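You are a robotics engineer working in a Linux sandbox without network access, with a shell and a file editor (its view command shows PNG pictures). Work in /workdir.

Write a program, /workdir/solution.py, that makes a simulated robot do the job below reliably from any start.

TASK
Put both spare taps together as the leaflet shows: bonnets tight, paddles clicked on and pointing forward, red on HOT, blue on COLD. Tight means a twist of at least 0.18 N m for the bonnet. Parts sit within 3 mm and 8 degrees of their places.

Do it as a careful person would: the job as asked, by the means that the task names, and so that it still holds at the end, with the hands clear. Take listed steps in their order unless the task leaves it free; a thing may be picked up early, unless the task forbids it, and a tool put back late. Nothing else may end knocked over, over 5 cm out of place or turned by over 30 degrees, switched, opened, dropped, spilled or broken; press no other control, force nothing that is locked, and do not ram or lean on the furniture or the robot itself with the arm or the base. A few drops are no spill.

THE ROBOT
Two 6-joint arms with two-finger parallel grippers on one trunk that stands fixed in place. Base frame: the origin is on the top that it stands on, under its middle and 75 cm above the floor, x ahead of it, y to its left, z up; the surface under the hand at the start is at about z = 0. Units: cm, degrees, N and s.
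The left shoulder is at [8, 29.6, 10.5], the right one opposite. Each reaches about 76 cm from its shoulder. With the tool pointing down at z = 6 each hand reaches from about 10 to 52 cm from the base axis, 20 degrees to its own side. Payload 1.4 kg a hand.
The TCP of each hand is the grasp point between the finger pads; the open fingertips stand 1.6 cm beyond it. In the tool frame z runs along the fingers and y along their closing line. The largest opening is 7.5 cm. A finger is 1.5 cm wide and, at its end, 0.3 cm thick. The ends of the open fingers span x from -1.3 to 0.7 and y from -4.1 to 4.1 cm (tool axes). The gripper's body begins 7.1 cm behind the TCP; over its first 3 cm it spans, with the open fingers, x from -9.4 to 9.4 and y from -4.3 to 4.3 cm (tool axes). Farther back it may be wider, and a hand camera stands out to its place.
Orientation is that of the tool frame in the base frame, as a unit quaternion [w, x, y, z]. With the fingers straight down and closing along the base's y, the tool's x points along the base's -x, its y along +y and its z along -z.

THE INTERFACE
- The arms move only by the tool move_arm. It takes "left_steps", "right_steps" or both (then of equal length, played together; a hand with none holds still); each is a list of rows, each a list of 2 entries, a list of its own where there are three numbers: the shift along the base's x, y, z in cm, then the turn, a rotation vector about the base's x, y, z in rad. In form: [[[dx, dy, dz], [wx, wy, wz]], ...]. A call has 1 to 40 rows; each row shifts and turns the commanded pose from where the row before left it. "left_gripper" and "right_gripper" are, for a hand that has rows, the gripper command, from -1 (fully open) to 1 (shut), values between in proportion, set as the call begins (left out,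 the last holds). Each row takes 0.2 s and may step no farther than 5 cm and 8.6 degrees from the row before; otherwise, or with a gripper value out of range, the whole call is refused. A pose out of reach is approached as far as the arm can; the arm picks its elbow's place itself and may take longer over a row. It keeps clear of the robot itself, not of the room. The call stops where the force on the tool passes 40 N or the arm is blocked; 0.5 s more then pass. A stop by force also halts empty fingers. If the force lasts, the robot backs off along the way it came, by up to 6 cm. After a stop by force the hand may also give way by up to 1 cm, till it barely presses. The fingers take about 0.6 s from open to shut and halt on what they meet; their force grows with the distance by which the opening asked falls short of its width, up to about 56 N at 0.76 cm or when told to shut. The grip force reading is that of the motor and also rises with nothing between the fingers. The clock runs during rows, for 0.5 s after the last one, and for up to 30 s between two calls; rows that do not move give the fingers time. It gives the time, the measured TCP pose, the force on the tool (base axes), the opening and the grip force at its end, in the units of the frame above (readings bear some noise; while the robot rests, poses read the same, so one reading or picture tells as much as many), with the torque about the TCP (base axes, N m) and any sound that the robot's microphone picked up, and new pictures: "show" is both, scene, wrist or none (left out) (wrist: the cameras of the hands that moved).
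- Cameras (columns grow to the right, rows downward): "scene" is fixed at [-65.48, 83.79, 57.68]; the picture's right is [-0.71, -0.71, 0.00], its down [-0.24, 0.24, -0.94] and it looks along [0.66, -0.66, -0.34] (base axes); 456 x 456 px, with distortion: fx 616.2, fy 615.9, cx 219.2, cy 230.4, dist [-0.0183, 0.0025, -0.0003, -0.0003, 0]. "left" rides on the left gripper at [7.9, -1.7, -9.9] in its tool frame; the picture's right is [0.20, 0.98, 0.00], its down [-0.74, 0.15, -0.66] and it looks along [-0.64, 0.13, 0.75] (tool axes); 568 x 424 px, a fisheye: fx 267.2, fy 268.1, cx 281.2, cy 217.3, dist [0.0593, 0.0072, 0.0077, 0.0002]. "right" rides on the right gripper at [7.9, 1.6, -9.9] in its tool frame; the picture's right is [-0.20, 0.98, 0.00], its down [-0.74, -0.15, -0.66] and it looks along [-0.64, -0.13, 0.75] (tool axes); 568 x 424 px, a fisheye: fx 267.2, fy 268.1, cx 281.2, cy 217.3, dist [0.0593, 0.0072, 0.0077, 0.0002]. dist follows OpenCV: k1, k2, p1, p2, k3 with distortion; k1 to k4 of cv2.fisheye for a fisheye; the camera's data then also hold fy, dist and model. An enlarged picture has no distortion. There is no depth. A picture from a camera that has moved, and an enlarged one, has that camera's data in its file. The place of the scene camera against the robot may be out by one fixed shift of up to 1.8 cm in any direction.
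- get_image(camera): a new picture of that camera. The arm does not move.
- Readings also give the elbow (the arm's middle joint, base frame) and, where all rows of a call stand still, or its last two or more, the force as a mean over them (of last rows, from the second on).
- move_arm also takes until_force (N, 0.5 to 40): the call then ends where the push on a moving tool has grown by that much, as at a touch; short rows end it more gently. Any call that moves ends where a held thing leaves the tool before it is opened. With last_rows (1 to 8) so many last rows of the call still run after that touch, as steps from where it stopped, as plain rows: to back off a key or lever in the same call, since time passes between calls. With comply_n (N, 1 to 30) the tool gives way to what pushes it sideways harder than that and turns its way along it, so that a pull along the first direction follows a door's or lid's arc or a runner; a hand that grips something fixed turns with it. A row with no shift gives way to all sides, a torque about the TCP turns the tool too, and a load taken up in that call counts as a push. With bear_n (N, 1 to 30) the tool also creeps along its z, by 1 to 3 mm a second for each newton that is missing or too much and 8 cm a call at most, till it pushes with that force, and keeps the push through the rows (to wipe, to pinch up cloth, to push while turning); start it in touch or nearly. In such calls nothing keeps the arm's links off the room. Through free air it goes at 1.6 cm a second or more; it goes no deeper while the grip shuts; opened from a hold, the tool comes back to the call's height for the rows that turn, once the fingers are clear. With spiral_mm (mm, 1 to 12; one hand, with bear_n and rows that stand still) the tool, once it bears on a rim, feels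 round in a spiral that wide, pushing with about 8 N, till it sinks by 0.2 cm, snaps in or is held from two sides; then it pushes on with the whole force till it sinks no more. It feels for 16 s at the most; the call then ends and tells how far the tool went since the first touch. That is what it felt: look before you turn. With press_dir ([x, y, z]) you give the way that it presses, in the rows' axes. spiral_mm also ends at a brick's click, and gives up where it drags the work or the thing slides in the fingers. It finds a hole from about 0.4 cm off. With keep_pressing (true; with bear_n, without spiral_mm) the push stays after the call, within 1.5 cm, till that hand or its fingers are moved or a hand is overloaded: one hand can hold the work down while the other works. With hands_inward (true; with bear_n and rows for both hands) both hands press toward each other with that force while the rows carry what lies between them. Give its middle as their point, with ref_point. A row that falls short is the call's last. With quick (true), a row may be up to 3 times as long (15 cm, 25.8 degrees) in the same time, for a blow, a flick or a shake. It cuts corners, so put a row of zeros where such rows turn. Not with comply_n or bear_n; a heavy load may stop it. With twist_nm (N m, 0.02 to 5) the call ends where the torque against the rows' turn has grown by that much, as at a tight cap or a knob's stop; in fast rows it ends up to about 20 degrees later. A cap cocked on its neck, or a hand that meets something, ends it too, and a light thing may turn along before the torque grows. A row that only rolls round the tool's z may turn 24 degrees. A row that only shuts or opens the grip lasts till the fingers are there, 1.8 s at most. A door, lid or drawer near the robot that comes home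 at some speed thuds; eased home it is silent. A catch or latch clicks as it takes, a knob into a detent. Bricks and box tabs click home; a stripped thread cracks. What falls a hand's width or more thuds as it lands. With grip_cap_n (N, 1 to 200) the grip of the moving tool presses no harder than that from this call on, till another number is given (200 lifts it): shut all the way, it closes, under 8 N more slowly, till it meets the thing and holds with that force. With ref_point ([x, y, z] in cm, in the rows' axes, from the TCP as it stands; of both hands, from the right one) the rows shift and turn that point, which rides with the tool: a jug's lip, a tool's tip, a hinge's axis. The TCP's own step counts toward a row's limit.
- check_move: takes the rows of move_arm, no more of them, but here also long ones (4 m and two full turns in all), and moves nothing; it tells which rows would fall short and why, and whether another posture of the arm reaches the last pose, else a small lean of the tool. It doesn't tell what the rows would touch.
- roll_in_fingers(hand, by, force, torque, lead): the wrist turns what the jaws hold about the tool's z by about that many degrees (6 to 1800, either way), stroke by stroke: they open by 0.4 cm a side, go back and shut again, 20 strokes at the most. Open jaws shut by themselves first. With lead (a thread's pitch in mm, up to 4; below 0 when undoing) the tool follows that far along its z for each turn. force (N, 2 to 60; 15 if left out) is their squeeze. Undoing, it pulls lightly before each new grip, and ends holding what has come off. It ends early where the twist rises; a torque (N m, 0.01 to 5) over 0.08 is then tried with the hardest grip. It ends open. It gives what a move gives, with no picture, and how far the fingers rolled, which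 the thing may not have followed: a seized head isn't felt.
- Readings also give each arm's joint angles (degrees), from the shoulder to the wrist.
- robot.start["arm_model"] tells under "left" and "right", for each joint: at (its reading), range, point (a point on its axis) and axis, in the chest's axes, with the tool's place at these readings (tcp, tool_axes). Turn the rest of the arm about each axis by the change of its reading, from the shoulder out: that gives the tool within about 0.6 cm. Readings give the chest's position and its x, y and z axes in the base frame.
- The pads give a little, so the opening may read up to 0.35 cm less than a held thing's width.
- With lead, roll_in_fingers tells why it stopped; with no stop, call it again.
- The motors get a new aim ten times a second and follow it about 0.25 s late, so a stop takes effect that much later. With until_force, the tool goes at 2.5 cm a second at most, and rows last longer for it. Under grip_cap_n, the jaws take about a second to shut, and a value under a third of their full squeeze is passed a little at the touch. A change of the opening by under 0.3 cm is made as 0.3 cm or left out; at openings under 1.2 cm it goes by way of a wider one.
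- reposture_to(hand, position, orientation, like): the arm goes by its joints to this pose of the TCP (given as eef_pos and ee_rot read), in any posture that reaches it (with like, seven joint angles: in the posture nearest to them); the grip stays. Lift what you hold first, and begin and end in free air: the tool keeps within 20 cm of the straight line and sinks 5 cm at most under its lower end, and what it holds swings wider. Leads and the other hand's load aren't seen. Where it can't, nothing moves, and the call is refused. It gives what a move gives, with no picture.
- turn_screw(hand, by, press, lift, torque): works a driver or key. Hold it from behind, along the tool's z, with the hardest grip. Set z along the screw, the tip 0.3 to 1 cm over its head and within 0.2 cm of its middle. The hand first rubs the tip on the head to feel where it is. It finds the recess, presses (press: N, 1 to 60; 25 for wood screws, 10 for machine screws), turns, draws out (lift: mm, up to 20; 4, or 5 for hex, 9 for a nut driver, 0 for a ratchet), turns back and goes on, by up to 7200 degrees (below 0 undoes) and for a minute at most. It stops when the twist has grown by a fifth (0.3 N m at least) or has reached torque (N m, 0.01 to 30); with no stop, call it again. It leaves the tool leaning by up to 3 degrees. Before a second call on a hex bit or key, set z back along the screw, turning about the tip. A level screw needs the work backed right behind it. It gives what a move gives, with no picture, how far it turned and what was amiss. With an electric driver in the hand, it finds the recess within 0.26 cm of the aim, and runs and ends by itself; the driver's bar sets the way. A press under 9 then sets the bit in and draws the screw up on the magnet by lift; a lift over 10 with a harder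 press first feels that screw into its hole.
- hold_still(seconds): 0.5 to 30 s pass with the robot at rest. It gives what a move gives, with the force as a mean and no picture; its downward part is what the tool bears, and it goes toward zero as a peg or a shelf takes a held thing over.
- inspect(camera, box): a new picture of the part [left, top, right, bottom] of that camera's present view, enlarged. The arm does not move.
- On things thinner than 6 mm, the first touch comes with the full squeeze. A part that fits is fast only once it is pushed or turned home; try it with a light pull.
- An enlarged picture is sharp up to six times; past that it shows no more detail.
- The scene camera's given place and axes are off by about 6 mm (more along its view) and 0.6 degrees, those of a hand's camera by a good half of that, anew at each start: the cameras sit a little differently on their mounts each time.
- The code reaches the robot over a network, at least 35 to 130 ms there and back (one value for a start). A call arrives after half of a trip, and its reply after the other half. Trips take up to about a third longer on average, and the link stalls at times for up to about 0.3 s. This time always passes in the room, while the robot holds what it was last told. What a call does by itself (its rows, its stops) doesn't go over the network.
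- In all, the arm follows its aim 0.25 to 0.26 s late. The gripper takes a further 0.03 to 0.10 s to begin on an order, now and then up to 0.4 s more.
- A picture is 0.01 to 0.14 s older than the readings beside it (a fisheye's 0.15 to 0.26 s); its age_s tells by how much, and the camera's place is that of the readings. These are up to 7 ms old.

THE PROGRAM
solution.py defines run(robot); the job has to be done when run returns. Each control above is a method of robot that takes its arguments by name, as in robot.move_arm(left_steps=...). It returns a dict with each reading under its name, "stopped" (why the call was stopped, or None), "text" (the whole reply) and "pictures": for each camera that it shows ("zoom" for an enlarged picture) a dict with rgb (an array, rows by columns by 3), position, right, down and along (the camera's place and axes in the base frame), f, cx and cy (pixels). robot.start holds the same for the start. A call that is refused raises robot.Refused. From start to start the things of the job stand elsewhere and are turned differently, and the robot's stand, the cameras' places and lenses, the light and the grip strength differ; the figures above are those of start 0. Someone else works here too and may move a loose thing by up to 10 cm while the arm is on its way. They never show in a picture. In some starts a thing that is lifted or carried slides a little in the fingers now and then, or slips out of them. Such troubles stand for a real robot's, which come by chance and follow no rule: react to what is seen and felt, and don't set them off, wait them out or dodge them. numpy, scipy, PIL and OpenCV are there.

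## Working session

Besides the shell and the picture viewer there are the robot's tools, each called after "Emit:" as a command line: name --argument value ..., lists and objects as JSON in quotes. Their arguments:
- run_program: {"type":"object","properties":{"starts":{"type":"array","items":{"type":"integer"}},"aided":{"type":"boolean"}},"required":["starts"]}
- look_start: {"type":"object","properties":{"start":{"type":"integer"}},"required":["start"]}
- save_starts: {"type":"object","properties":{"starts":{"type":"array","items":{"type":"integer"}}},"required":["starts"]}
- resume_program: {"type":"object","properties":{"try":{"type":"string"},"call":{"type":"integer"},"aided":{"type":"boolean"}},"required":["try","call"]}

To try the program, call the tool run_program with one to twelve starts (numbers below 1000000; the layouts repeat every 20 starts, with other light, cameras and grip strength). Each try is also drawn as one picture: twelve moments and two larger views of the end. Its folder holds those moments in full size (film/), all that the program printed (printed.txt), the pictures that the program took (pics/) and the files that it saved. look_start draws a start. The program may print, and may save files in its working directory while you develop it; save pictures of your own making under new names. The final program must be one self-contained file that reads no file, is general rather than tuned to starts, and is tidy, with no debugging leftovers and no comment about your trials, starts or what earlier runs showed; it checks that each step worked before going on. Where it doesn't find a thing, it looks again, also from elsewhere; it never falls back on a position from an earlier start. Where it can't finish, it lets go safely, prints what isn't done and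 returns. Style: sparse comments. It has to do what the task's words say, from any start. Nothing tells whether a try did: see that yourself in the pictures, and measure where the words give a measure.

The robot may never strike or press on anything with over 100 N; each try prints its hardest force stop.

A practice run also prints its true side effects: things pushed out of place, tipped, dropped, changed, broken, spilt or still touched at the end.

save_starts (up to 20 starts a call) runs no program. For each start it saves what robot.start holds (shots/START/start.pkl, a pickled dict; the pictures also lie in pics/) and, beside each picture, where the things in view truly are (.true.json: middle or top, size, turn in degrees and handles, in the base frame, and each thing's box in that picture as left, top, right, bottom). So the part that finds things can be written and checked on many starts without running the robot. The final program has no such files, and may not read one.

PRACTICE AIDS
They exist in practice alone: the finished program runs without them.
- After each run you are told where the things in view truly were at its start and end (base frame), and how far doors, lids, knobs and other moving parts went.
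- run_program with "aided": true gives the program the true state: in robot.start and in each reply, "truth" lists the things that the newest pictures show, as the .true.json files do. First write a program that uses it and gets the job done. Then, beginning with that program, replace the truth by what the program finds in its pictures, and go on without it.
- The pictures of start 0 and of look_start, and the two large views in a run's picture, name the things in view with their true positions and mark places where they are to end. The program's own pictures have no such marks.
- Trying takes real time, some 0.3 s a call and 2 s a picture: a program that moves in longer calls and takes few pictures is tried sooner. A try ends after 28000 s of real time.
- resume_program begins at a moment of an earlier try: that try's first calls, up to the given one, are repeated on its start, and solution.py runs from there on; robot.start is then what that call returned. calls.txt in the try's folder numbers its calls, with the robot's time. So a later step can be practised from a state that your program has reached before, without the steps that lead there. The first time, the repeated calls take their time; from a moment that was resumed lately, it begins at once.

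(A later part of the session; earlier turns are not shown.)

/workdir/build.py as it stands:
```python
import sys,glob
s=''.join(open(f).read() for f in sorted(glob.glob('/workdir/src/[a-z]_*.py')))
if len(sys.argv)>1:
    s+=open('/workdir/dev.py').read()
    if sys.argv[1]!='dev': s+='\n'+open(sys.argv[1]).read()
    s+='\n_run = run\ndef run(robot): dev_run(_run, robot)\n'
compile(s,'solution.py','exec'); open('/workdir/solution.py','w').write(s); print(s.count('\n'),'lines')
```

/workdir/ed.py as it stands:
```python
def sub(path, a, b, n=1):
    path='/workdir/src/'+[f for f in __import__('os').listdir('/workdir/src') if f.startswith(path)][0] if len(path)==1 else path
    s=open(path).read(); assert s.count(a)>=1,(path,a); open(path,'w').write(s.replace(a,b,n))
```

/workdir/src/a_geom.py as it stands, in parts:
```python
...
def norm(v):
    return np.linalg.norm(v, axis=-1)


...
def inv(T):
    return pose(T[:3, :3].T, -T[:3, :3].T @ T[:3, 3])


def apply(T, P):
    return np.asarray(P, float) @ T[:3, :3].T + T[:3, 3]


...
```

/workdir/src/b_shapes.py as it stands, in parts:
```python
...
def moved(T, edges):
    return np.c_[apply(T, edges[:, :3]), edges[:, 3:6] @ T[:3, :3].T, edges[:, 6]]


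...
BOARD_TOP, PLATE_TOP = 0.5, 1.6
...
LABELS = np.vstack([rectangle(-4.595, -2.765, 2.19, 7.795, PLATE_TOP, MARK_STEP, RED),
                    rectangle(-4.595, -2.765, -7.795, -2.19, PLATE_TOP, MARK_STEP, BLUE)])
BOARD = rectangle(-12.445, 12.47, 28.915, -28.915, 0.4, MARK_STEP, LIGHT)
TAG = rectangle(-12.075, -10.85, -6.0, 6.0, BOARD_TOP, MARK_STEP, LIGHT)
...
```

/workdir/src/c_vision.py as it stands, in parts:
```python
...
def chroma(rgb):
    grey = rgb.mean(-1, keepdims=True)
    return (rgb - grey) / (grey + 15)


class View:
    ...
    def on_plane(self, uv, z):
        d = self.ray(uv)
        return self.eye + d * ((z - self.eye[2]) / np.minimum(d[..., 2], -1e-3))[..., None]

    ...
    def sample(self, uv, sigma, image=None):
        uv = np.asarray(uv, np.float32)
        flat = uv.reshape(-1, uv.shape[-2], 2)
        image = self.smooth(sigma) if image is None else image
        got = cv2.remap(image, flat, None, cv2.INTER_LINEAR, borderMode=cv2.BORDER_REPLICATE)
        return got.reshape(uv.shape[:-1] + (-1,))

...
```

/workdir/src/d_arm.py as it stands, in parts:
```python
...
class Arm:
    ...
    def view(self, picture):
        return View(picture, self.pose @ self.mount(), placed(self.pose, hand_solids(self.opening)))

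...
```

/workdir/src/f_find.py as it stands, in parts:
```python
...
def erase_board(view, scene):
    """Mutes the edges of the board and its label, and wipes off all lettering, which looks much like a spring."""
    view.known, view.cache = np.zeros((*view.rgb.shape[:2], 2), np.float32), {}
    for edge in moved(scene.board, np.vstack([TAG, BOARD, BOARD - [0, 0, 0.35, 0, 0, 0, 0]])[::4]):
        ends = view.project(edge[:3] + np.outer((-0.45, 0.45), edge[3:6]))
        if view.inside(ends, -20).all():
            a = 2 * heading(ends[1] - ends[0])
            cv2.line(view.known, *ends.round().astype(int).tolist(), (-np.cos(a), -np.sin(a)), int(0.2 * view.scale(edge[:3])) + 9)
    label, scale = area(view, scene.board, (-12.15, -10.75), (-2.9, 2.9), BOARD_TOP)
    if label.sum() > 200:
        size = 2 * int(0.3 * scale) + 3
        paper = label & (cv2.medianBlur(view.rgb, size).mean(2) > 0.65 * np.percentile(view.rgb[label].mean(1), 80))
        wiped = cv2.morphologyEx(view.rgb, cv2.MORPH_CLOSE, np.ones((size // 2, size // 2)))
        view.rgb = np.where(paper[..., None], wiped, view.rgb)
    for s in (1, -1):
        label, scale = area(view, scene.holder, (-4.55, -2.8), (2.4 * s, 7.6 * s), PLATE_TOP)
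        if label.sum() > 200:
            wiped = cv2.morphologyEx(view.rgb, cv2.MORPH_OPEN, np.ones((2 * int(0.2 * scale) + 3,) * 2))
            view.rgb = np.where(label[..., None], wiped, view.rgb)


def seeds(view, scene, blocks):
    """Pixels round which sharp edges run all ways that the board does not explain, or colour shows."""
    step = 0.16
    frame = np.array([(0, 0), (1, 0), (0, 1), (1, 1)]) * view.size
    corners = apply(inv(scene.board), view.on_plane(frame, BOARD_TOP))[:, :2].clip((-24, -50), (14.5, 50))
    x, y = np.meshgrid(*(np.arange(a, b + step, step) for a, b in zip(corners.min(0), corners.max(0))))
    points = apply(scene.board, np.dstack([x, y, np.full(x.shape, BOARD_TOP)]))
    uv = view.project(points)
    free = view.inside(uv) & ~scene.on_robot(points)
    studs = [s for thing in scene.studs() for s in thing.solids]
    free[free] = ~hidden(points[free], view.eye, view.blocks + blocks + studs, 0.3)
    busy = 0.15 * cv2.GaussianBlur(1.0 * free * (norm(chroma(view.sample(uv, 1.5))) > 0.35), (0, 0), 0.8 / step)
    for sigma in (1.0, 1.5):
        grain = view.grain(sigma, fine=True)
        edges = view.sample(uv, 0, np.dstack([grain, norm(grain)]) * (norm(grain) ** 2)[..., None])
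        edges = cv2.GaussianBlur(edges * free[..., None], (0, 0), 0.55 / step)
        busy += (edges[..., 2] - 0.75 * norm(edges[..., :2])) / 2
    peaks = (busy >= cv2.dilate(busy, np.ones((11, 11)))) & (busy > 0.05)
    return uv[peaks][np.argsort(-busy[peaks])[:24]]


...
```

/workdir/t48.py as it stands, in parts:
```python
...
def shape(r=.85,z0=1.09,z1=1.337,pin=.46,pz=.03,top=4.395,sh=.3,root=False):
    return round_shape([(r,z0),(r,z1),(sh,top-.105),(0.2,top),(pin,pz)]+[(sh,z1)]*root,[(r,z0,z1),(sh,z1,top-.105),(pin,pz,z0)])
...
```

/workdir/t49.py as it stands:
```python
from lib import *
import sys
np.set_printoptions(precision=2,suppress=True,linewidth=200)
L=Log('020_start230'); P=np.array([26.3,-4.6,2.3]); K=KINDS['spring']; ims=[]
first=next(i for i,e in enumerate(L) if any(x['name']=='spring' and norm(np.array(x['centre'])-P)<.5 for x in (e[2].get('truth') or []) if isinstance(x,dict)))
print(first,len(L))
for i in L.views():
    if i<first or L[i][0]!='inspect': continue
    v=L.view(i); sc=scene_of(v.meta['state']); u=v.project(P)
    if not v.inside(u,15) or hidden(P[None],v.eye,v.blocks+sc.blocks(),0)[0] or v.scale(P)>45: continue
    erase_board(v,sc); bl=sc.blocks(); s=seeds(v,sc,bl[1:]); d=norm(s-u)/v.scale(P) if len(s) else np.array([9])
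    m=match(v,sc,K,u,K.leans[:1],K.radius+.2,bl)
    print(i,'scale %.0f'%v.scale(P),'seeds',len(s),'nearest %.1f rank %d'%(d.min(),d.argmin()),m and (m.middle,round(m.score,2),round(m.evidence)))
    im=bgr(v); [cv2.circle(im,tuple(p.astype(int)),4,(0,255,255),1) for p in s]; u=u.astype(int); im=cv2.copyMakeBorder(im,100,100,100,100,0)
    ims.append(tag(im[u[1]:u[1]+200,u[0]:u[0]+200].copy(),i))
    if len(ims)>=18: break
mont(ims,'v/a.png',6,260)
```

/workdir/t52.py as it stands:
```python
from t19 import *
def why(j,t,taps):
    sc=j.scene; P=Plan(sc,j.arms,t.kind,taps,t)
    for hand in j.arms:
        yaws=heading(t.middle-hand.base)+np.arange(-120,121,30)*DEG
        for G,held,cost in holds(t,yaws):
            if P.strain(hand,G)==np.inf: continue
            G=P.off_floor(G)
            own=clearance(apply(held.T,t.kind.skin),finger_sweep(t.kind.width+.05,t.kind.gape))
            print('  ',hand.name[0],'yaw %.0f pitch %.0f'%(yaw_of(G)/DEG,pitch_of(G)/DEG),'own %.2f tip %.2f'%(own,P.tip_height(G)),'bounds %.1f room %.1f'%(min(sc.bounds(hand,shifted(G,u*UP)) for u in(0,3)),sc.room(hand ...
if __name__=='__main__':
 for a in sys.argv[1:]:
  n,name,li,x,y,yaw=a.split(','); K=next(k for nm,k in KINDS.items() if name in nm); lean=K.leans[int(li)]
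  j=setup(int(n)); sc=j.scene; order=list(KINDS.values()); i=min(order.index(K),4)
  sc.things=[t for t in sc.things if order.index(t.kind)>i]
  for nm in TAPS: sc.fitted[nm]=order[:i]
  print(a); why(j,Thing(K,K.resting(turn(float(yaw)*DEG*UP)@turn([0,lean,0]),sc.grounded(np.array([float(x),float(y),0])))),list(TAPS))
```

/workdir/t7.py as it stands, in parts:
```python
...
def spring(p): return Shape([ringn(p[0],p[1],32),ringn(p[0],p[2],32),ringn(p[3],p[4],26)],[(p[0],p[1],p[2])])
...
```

```bash
cd /workdir && (timeout 560 python3 t19.py 0 1 2 3 4 5 6 7 8 9 > o1.txt 2>&1 &) ; timeout 560 python3 t19.py 10 11 12 13 14 15 16 17 18 19 > o2.txt 2>&1; sleep 15; cat o1.txt o2.txt | sed 's/(r[0-9]* ro-\?[0-9]* p-\?0)//g'
```

```text
10: se 0.0 L>H; se 1.2 R>C; va 0.1 L>H; va 0.8 R>C; sp 2.5 R>C; sp 4.2 L(r29 ro-75 p-15)>L(r32 ro-75 p-15)H; bo 0.1 L>H; bo 0.6 R>C; re 4.6 R(r26 ro54 p15)>R(r43 ro-59 p15)H; bl 7.1 L(r24 ro-62 p15)>L(r40 ro56 p15)C;  [10s worst 4 checks 3]
11: se 0.7 R>C; se 2.6 L(r47 ro0 p15)>L(r32 ro0 p15)H; va 0.6 R>C; va 1.5 L>H; sp 2.4 R>C; sp 2.5 L(r26 ro0 p15)>L(r32 ro0 p15)H; bo 0.0 L>H; bo 0.6 R>C; re 5.2 R(r16 ro58 p15)>R(r43 ro-59 p15)H; bl 3.6 L(r22 ro19 p15)>L(r40 ro56 p15)C;  [6s worst 3 checks 24]
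12: se 0.5 R>H; se 1.0 R>C; va 0.2 R>H; va 2.0 L>LR>C; sp 1.8 R>H; sp 6.2 L(r34 ro0 p46)>L(r32 ro8 p46)R>C; bo 0.0 R>H; bo 1.0 R>C; re 6.3 R>RR>H; bl 4.5 L>LR>C;  [10s worst 3 checks 10]
13: se 0.0 R>C; se 1.7 R>H; va 0.7 R>C; va 2.3 L(r20 ro0 p15)>L(r40 ro0 p15)H; sp 4.0 L(r26 ro0 p15)>L(r40 ro0 p15)H; bo 0.0 R>C; bo 2.7 L(r35 ro0 p15)>L(r40 ro0 p15)H; re 2.8 R>H; bl 5.2 L>LR>C;  [5s worst 2 checks 4]
14: se 0.2 R>H; va 0.0 R>H; va 2.9 R(r49 ro0 p15)>R(r22 ro0 p15)C; sp 2.6 R>C; bo 0.0 R>H; bo 0.1 R>C; re 0.9 R>H; bl 2.7 R>C;  [1s worst 0 checks 1]
15: se 0.0 R>C; se 1.0 R>H; va 0.5 R>C; va 0.9 R>H; sp 1.9 R>C; sp 4.6 L>LR>H; bo 0.0 R>C; bo 0.0 R>H; re 0.9 R>H; bl 5.4 L>LR>C;  [5s worst 2 checks 16]
16: se 0.0 L>H; se 0.6 R>C; va 0.1 L>H; va 1.6 R>C; sp 2.7 R>C; sp 4.2 L(r29 ro-75 p-15)>L(r32 ro-75 p-15)H; bo 0.0 L>H; bo 0.6 R>C; re 4.5 R(r25 ro43 p15)>R(r43 ro-59 p15)H; bl 7.4 L(r16 ro-70 p15)>L(r40 ro56 p15)C;  [6s worst 3 checks 11]
17: se 0.2 R>C; se 1.0 R>H; va 0.1 R>C; va 3.3 L(r14 ro30 p15)>L(r40 ro0 p15)H; sp 1.9 R>C; sp 4.0 L(r29 ro0 p15)>L(r40 ro0 p15)H; bo 0.0 R>C; bo 2.4 R>H; re 1.8 R>H; bl 8.0 L>LR>C;  [4s worst 2 checks 22]
18: se 0.2 L>H; se 1.0 L>C; va 0.1 L>H; va 2.1 L>C; sp 2.0 L>C; bo 0.0 L>H; bo 1.3 L>C; re 4.2 L(r50 ro57 p15)>L(r26 ro30 p15)H; bl 10.0 L(r28 ro48 p30)>L(r25 ro-96 p30)L>C;  [13s worst 10 checks 13]
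19: se 0.0 R>C; se 1.1 R>H; va 0.0 R>C; va 2.3 L(r30 ro0 p15)>L(r40 ro0 p15)H; sp 3.3 R>C; sp 4.3 L(r19 ro30 p15)>L(r40 ro0 p15)H; bo 0.0 R>C; bo 2.4 L(r33 ro0 p15)>L(r40 ro0 p15)H; re 2.3 R>H; bl 6.4 L>LR>C;  [5s worst 1 checks 18]
```

```bash
cd /workdir && rm -f v/a.png; timeout 400 python3 t49.py
```

```text
193 362
204 scale 26 seeds 8 nearest 0.4 rank 2 (array([26.35, -5.25,  2.31]), np.float64(0.52), 21)
261 scale 21 seeds 7 nearest 1.8 rank 1 (array([26.38, -5.24,  2.32]), np.float64(0.46), 19)
324 scale 18 seeds 5 nearest 3.6 rank 2 (array([26.36, -5.3 ,  2.32]), np.float64(0.47), 5)
```

View /workdir/v/a.png

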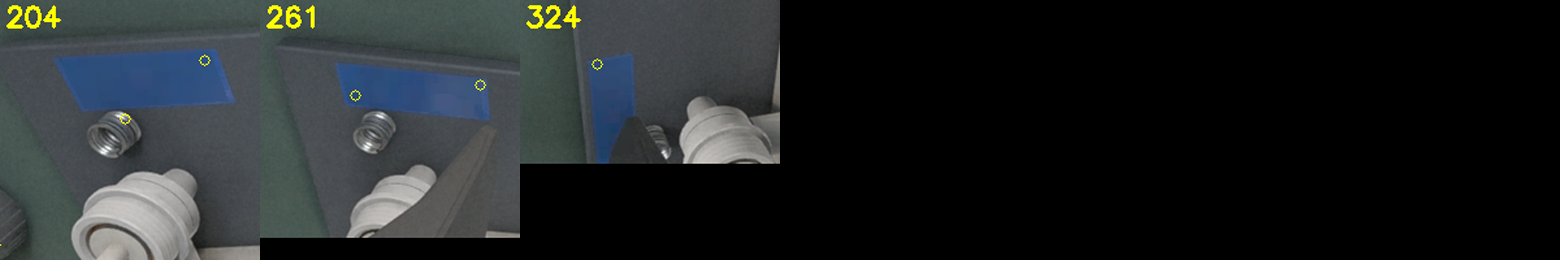

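```bash
cd /workdir && cat o1.txt | sed 's/(r[0-9]* ro-\?[0-9]* p-\?0)//g'; grep -n "sight\|search\|PRINT" runs/020_start230/trace.txt | tail -60
```

```text
10:[27 c27 42s]   sight 27 seal cup 0.91; bonnet 0.86; valve stem 0.80
12:[30 c30 46s]   sight 30 seal cup 0.87; seal cup 0.81; bonnet 0.84
13:[31 c31 46s]   sight 31 blue paddle 0.76; valve stem 0.85; spring 0.41
15:[34 c34 52s]   sight 34 blue paddle 0.70; spring 0.56; valve stem 0.89; bonnet 0.86
16:[35 c35 52s]   sight 35 
18:[38 c38 56s]   sight 38 blue paddle 0.76; spring 0.55; valve stem 0.87
20:[43 c43 64s]   sight 43 valve stem 0.91; red paddle 0.78; bonnet 0.85
21:[44 c44 64s]   sight 44 seal cup 0.85; seal cup 0.80; spring 0.82
23:[47 c47 68s]   sight 47 spring 0.80; valve stem 0.88; bonnet 0.81
37:[52 c52 80s]   sight 52 seal cup 0.89
56:[72 c72 102s] PRINT the seal cup did not go onto the HOT tap; trying again
74:[92 c92 130s]   sight 92 seal cup 0.87
103:[126 c126 170s]   sight 126 valve stem 0.89
125:[153 c153 204s]   sight 153 valve stem 0.88
149:[182 c182 237s]   sight 182 spring 0.64
159:[193 c193 250s] PRINT stopped in row 11 (right hand): the held thing left the tool; trying again
161:[195 c195 253s]  search spring
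166:[204 c204 268s]   sight 204 spring 0.47; bonnet 0.82
175:[207 c207 280s]   sight 207 spring 0.67
198:[235 c235 326s]   sight 235 
202:[238 c238 339s] PRINT the spring is not where it was; trying again
204:[239 c239 341s]  search spring
209:[248 c248 361s]   sight 248 spring 0.50; bonnet 0.89
217:[253 c253 376s]   sight 253 
219:[254 c254 376s] PRINT the spring is not where it was; trying again
221:[255 c255 378s]  search spring
223:[261 c261 390s]   sight 261 spring 0.70; spring 0.52; bonnet 0.84
232:[266 c266 420s]   sight 266 
238:[271 c271 438s] PRINT the fingers missed the spring; trying again
242:[276 c276 464s]   sight 276 
249:[283 c283 486s] PRINT the fingers missed the spring; trying again
253:[290 c290 526s]   sight 290 spring 0.29; spring 0.35
255:[291 c291 526s] PRINT the spring is not where it was; trying again
257:[292 c292 531s]  search spring
260:[296 c296 561s]   sight 296 
266:[301 c301 583s] PRINT the fingers missed the spring; trying again
270:[309 c309 622s]   sight 309 
277:[316 c316 642s] PRINT the fingers missed the spring; trying again
279:[318 c318 646s] PRINT no way found to get the part onto a tap; trying again
281:[319 c319 647s] PRINT no way found to get the part onto a tap; trying again
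283:[319 c319 647s]  search spring
285:[324 c324 661s]   sight 324 spring 0.49
295:[329 c329 677s]   sight 329 
297:[330 c330 677s] PRINT the spring is not where it was; trying again
299:[331 c331 679s]  search spring
301:[337 c337 691s]   sight 337 spring 0.46
311:[343 c343 721s]   sight 343 
313:[344 c344 721s] PRINT the spring is not where it was; trying again
315:[345 c345 723s]  search spring
317:[351 c351 735s]   sight 351 spring 0.43
327:[357 c357 748s]   sight 357 
329:[358 c358 748s] PRINT the spring is not where it was; trying again
330:[358 c358 748s] PRINT giving up: too many setbacks
333:[361 c361 757s] PRINT not done: spring on COLD, bonnet on HOT, bonnet on COLD, red paddle on HOT, blue paddle on COLD, bonnet tight on HOT, bonnet tight on COLD
334:[361 c361 757s] PRINT real 1470 cpu 253 calls 361
```

```bash
cd /workdir && cat o1.txt; ps aux | grep t19 | head -3; grep -n "LABELS\|^TAG\|^BOARD" -A2 src/b_shapes.py | head -40
```

```text
agent     8085  0.0  0.0   7696  3252 ?        S    16:51   0:00 timeout 560 python3 t19.py 0 1 2 3 4 5 6 7 8 9
agent     8154  0.0  0.0   4320  2692 ?        S    16:53   0:00 grep t19
100:BOARD_TOP, PLATE_TOP = 0.5, 1.6
101-RIM = 7.12
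102-TAPS = {"HOT": np.array([-0.215, 5.0, 0]), "COLD": np.array([-0.215, -5.0, 0])}
--
109:LABELS = np.vstack([rectangle(-4.595, -2.765, 2.19, 7.795, PLATE_TOP, MARK_STEP, RED),
110-                    rectangle(-4.595, -2.765, -7.795, -2.19, PLATE_TOP, MARK_STEP, BLUE)])
111:BOARD = rectangle(-12.445, 12.47, 28.915, -28.915, 0.4, MARK_STEP, LIGHT)
112:TAG = rectangle(-12.075, -10.85, -6.0, 6.0, BOARD_TOP, MARK_STEP, LIGHT)
113-
114-FINGER = np.array([(0.70, 0.30, 1.35), (0.74, 0.757, -1.31), (0.78, 2.22, -4.85),
```

```bash
cd /workdir && sleep 100; cat o1.txt | sed 's/(r[0-9]* ro-\?[0-9]* p-\?0)//g'; timeout 200 python3 t52.py 0,spring,1,27,32,90 | head -30
```

```text
0: se 0.1 L>H; se 0.6 R>C; va 1.0 R>C; va 1.3 L>H; sp 2.0 L>H; sp 8.9 L(r21 ro83 p-31)>L(r32 ro35 p49)R>C; bo 0.0 L>H; bo 0.6 R>C; re 4.6 R(r26 ro56 p15)>R(r43 ro-59 p15)H; bl 9.7 L(r24 ro-11 p15)>L(r41 ro-18 p15)R>C;  [114s worst 91 checks 13]
1: se 0.0 L>H; se 0.8 R>C; va 0.6 R>C; va 1.2 L>H; sp 1.8 L>H; sp 3.0 R>C; bo 0.0 L>H; bo 0.6 R>C; re 6.2 R>RL>H; bl 7.8 L(r25 ro-22 p30)>L(r28 ro-7 p30)L(r28 ro-7 p15)>L(r40 ro56 p15)C;  [7s worst 2 checks 14]
2: se 0.0 R>C; se 1.1 R>H; va 0.0 R>C; va 3.5 L(r12 ro30 p15)>L(r40 ro0 p15)H; sp 4.0 L>LR>C; bo 0.0 R>C; bo 2.3 L(r31 ro0 p15)>L(r40 ro0 p15)H; re 5.5 R(r24 ro-109 p15)>R(r35 ro-51 p15)H; bl 6.2 L(r30 ro-69 p-15)>L(r28 ro89 p-15)R>C;  [14s worst 6 checks 33]
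3: se 0.0 R>C; se 1.0 R>H; va 0.2 R>C; va 7.3 L(r34 ro0 p46)>L(r32 ro8 p46)R>H; sp 1.8 R>C; sp 4.1 L(r24 ro-15 p15)>L(r40 ro0 p15)H; bo 0.0 R>C; bo 2.4 L(r33 ro0 p15)>L(r40 ro0 p15)H; re 3.6 R>H; bl 7.4 L(r14 ro28 p15)>L(r26 ro-29 p15)R>C;  [6s worst 2 checks 5]
4: se 0.3 R>C; se 1.0 R>H; va 3.4 L(r13 ro30 p15)>L(r40 ro0 p15)H; sp 2.5 R>C; sp 5.4 R>H; bo 0.0 R>C; bo 2.3 L(r32 ro0 p15)>L(r40 ro0 p15)H; re 2.2 R>H; bl 6.1 L(r27 ro-3 p30)>L(r29 ro60 p30)R>C;  [13s worst 9 checks 17]
5: se 0.0 L>H; se 1.8 L>C; va 0.6 R>C; va 0.6 L>H; sp 3.4 R>C; sp 4.1 L(r29 ro-60 p-15)>L(r32 ro-75 p-15)H; bo 0.0 L>H; bo 0.6 R>C; re 5.8 R(r23 ro58 p15)>R(r43 ro-59 p15)H; bl 7.3 L>LR>C;  [8s worst 4 checks 19]
6: se 0.0 R>C; se 1.8 R>H; va 0.9 R>C; va 3.0 L(r16 ro30 p15)>L(r40 ro0 p15)H; sp 1.9 R>C; sp 4.7 L>LR>H; bo 0.0 R>C; bo 2.3 L(r32 ro0 p15)>L(r40 ro0 p15)H; re 7.3 R(r16 ro2 p-15)>R(r25 ro-25 p-15)R>H; bl 5.5 L>LR>C;  [13s worst 6 checks 47]
7: se 0.0 L>H; se 0.6 R>C; va 1.5 R>C; va 3.0 L(r28 ro105 p-15)>L(r32 ro-75 p-15)H; sp 2.0 L>H; sp 5.2 L(r13 ro30 p15)>L(r40 ro-0 p15)C; bo 0.0 L>H; bo 0.6 R>C; re 5.8 R>RL>H; bl 4.1 L(r22 ro-76 p15)>L(r40 ro56 p15)C;  [15s worst 9 checks 20]
8: se 0.0 R>C; se 1.3 R>H; va 0.1 R>C; va 2.3 L(r21 ro0 p15)>L(r40 ro-0 p15)H; sp 2.8 R>C; sp 4.1 L>LR>H; bo 0.0 R>C; bo 2.4 L(r33 ro0 p15)>L(r40 ro-0 p15)H; re 4.0 R>H; bl 8.7 L>LR>C;  [16s worst 9 checks 16]
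0,spring,1,27,32,90
   l yaw 90 pitch -0 own 0.03 tip 0.20 bounds 4.2 room 0.6 True True
   l yaw 90 pitch 15 own 0.03 tip 0.15 bounds 4.5 room 0.6 True True
   l yaw 90 pitch -15 own 0.03 tip 0.15 bounds 3.7 room 0.6 True True
   l yaw 90 pitch 30 own 0.03 tip 0.15 bounds 4.0 room 0.6 True True
   l yaw 90 pitch -31 own 0.03 tip 0.15 bounds 0.8 room 0.5 True True
   l yaw -90 pitch -0 own 0.03 tip 0.20 bounds 4.4 room 0.4 True True
   l yaw -90 pitch 15 own 0.03 tip 0.15 bounds 4.4 room 0.6 True True
   l yaw -90 pitch -15 own 0.03 tip 0.15 bounds 3.2 room 0.2 True True
   l yaw -90 pitch 30 own 0.03 tip 0.15 bounds 4.4 room 0.7 True True
   l yaw -90 pitch -31 own 0.03 tip 0.15 bounds 0.3 room 0.0 True True
   l yaw -90 pitch -0 own 0.03 tip 0.19 bounds 4.4 room -0.0 True True
   l yaw -90 pitch 15 own 0.03 tip 0.15 bounds 4.5 room 0.1 True True
   l yaw -90 pitch -15 own 0.03 tip 0.15 bounds 3.2 room -0.1 True True
   l yaw -90 pitch 30 own 0.03 tip 0.15 bounds 4.4 room 0.3 True True
   l yaw -90 pitch -31 own 0.03 tip 0.15 bounds 0.3 room -0.2 True True
   l yaw 90 pitch -0 own 0.03 tip 0.19 bounds 4.2 room 0.1 True True
   l yaw 90 pitch 15 own 0.03 tip 0.15 bounds 4.5 room 0.1 True True
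   l yaw 90 pitch -15 own 0.03 tip 0.15 bounds 3.9 room 0.1 True True
   l yaw 90 pitch 30 own 0.03 tip 0.15 bounds 4.0 room 0.1 True True
   l yaw 90 pitch -31 own 0.03 tip 0.15 bounds 0.8 room 0.2 True True
```

```bash
cd /workdir && python3 - <<'E'
from ed import sub
sub('f', '''    """Mutes the edges of the board and its label, and wipes off all lettering, which looks much like a spring."""
    view.known, view.cache = np.zeros((*view.rgb.shape[:2], 2), np.float32), {}
    for edge in moved(scene.board, np.vstack([TAG, BOARD, BOARD - [0, 0, 0.35, 0, 0, 0, 0]])[::4]):
''', '''    """Mutes the edges of the board and the labels, and wipes off all lettering, which looks much like a spring."""
    view.known, view.cache = np.zeros((*view.rgb.shape[:2], 2), np.float32), {}
    edges = np.vstack([TAG, BOARD, BOARD - [0, 0, 0.35, 0, 0, 0, 0], moved(scene.holder_on_board, LABELS)])
    for edge in moved(scene.board, edges[::4]):
''')
sub('f', '''    busy = 0.15 * cv2.GaussianBlur(1.0 * free * (norm(chroma(view.sample(uv, 1.5))) > 0.35), (0, 0), 0.8 / step)
''', '''    labelled = np.all(np.abs(apply(inv(scene.holder), view.on_plane(uv, PLATE_TOP))[..., :2] + (3.7, 0)) < (1.2, 8.1), -1)
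    coloured = free & ~labelled & (norm(chroma(view.sample(uv, 1.5))) > 0.35)
    busy = 0.15 * cv2.GaussianBlur(1.0 * coloured, (0, 0), 0.8 / step)
''')
E
python3 build.py dev; grep -n "def on_plane" -A8 src/c_vision.py;  grep -n "def ray" -A12 src/c_vision.py; grep -n "known" -B3 -A6 src/c_vision.py; rm -f v/a.png; timeout 300 python3 t49.py
```

```text
2191 lines
51:    def on_plane(self, uv, z):
52-        d = self.ray(uv)
53-        return self.eye + d * ((z - self.eye[2]) / np.minimum(d[..., 2], -1e-3))[..., None]
54-
55-    def inside(self, uv, margin=4):
56-        ok = np.all((uv > margin) & (uv < self.size - 1 - margin), -1)
57-        return ok & (norm(uv - self.c) < 1.13 * self.f[0] - margin) if self.fisheye else ok
58-
59-    def scale(self, P):
42:    def ray(self, uv):
43-        m = (np.asarray(uv, float) - self.c) / self.f
44-        t = r = norm(m) + 1e-9
45-        for _ in range(10):
46-            t = r / self.bend(t)
47-        if not self.fisheye:
48-            t = np.arctan(t)
49-        return np.concatenate([m * (np.sin(t) / r)[..., None], np.cos(t)[..., None]], -1) @ self.T[:3, :3].T
50-
51-    def on_plane(self, uv, z):
52-        d = self.ray(uv)
53-        return self.eye + d * ((z - self.eye[2]) / np.minimum(d[..., 2], -1e-3))[..., None]
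54-
18-        self.k = np.array(picture.get("dist", np.zeros(4)), float)
19-        self.T = T
20-        self.blocks = list(blocks)
21:        self.known = np.float32(0)  # the grain of edges that are explained already
22-        self.cache = {}
23-
24-    @property
25-    def eye(self):
26-        return self.T[:3, 3]
27-
--
83-            if fine:
84-                xx, yy, xy = (cv2.GaussianBlur(c, (0, 0), 1.5 * sigma) for c in (xx, yy, xy))
85-            grain = np.dstack([xx - yy, 2 * xy]) / (xx + yy + floor)[..., None]
86:            self.cache[sigma, fine] = grain - self.known * (grain * self.known).sum(2, keepdims=True).clip(0)
87-        return self.cache[sigma, fine]
88-
89-    def outline(self, shape, T, blocks=()):
90-        """The edge samples of a shape at pose T that this picture shows, with pixels and normals."""
91-        edges = shape.edges(apply(inv(T), self.eye))
92-        world = moved(T, edges)
193 362
204 scale 26 seeds 6 nearest 0.3 rank 0 (array([26.35, -5.26,  2.31]), np.float64(0.48), 19)
261 scale 21 seeds 6 nearest 0.2 rank 2 (array([26.38, -5.24,  2.32]), np.float64(0.42), 16)
324 scale 18 seeds 3 nearest 16.6 rank 2 (array([26.36, -5.3 ,  2.32]), np.float64(0.47), 5)
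```

```bash
cd /workdir && python3 - <<'E'
from ed import sub
sub('f', 'best.score < best.kind.least + 0.17:', 'best.score < best.kind.least + 0.13:')
E
python3 build.py dev; du -sh runs; df -h /workdir | tail -1
```

```text
2191 lines
4.0G	runs
/dev/vda        252G  5.8G   76G   8% /
```

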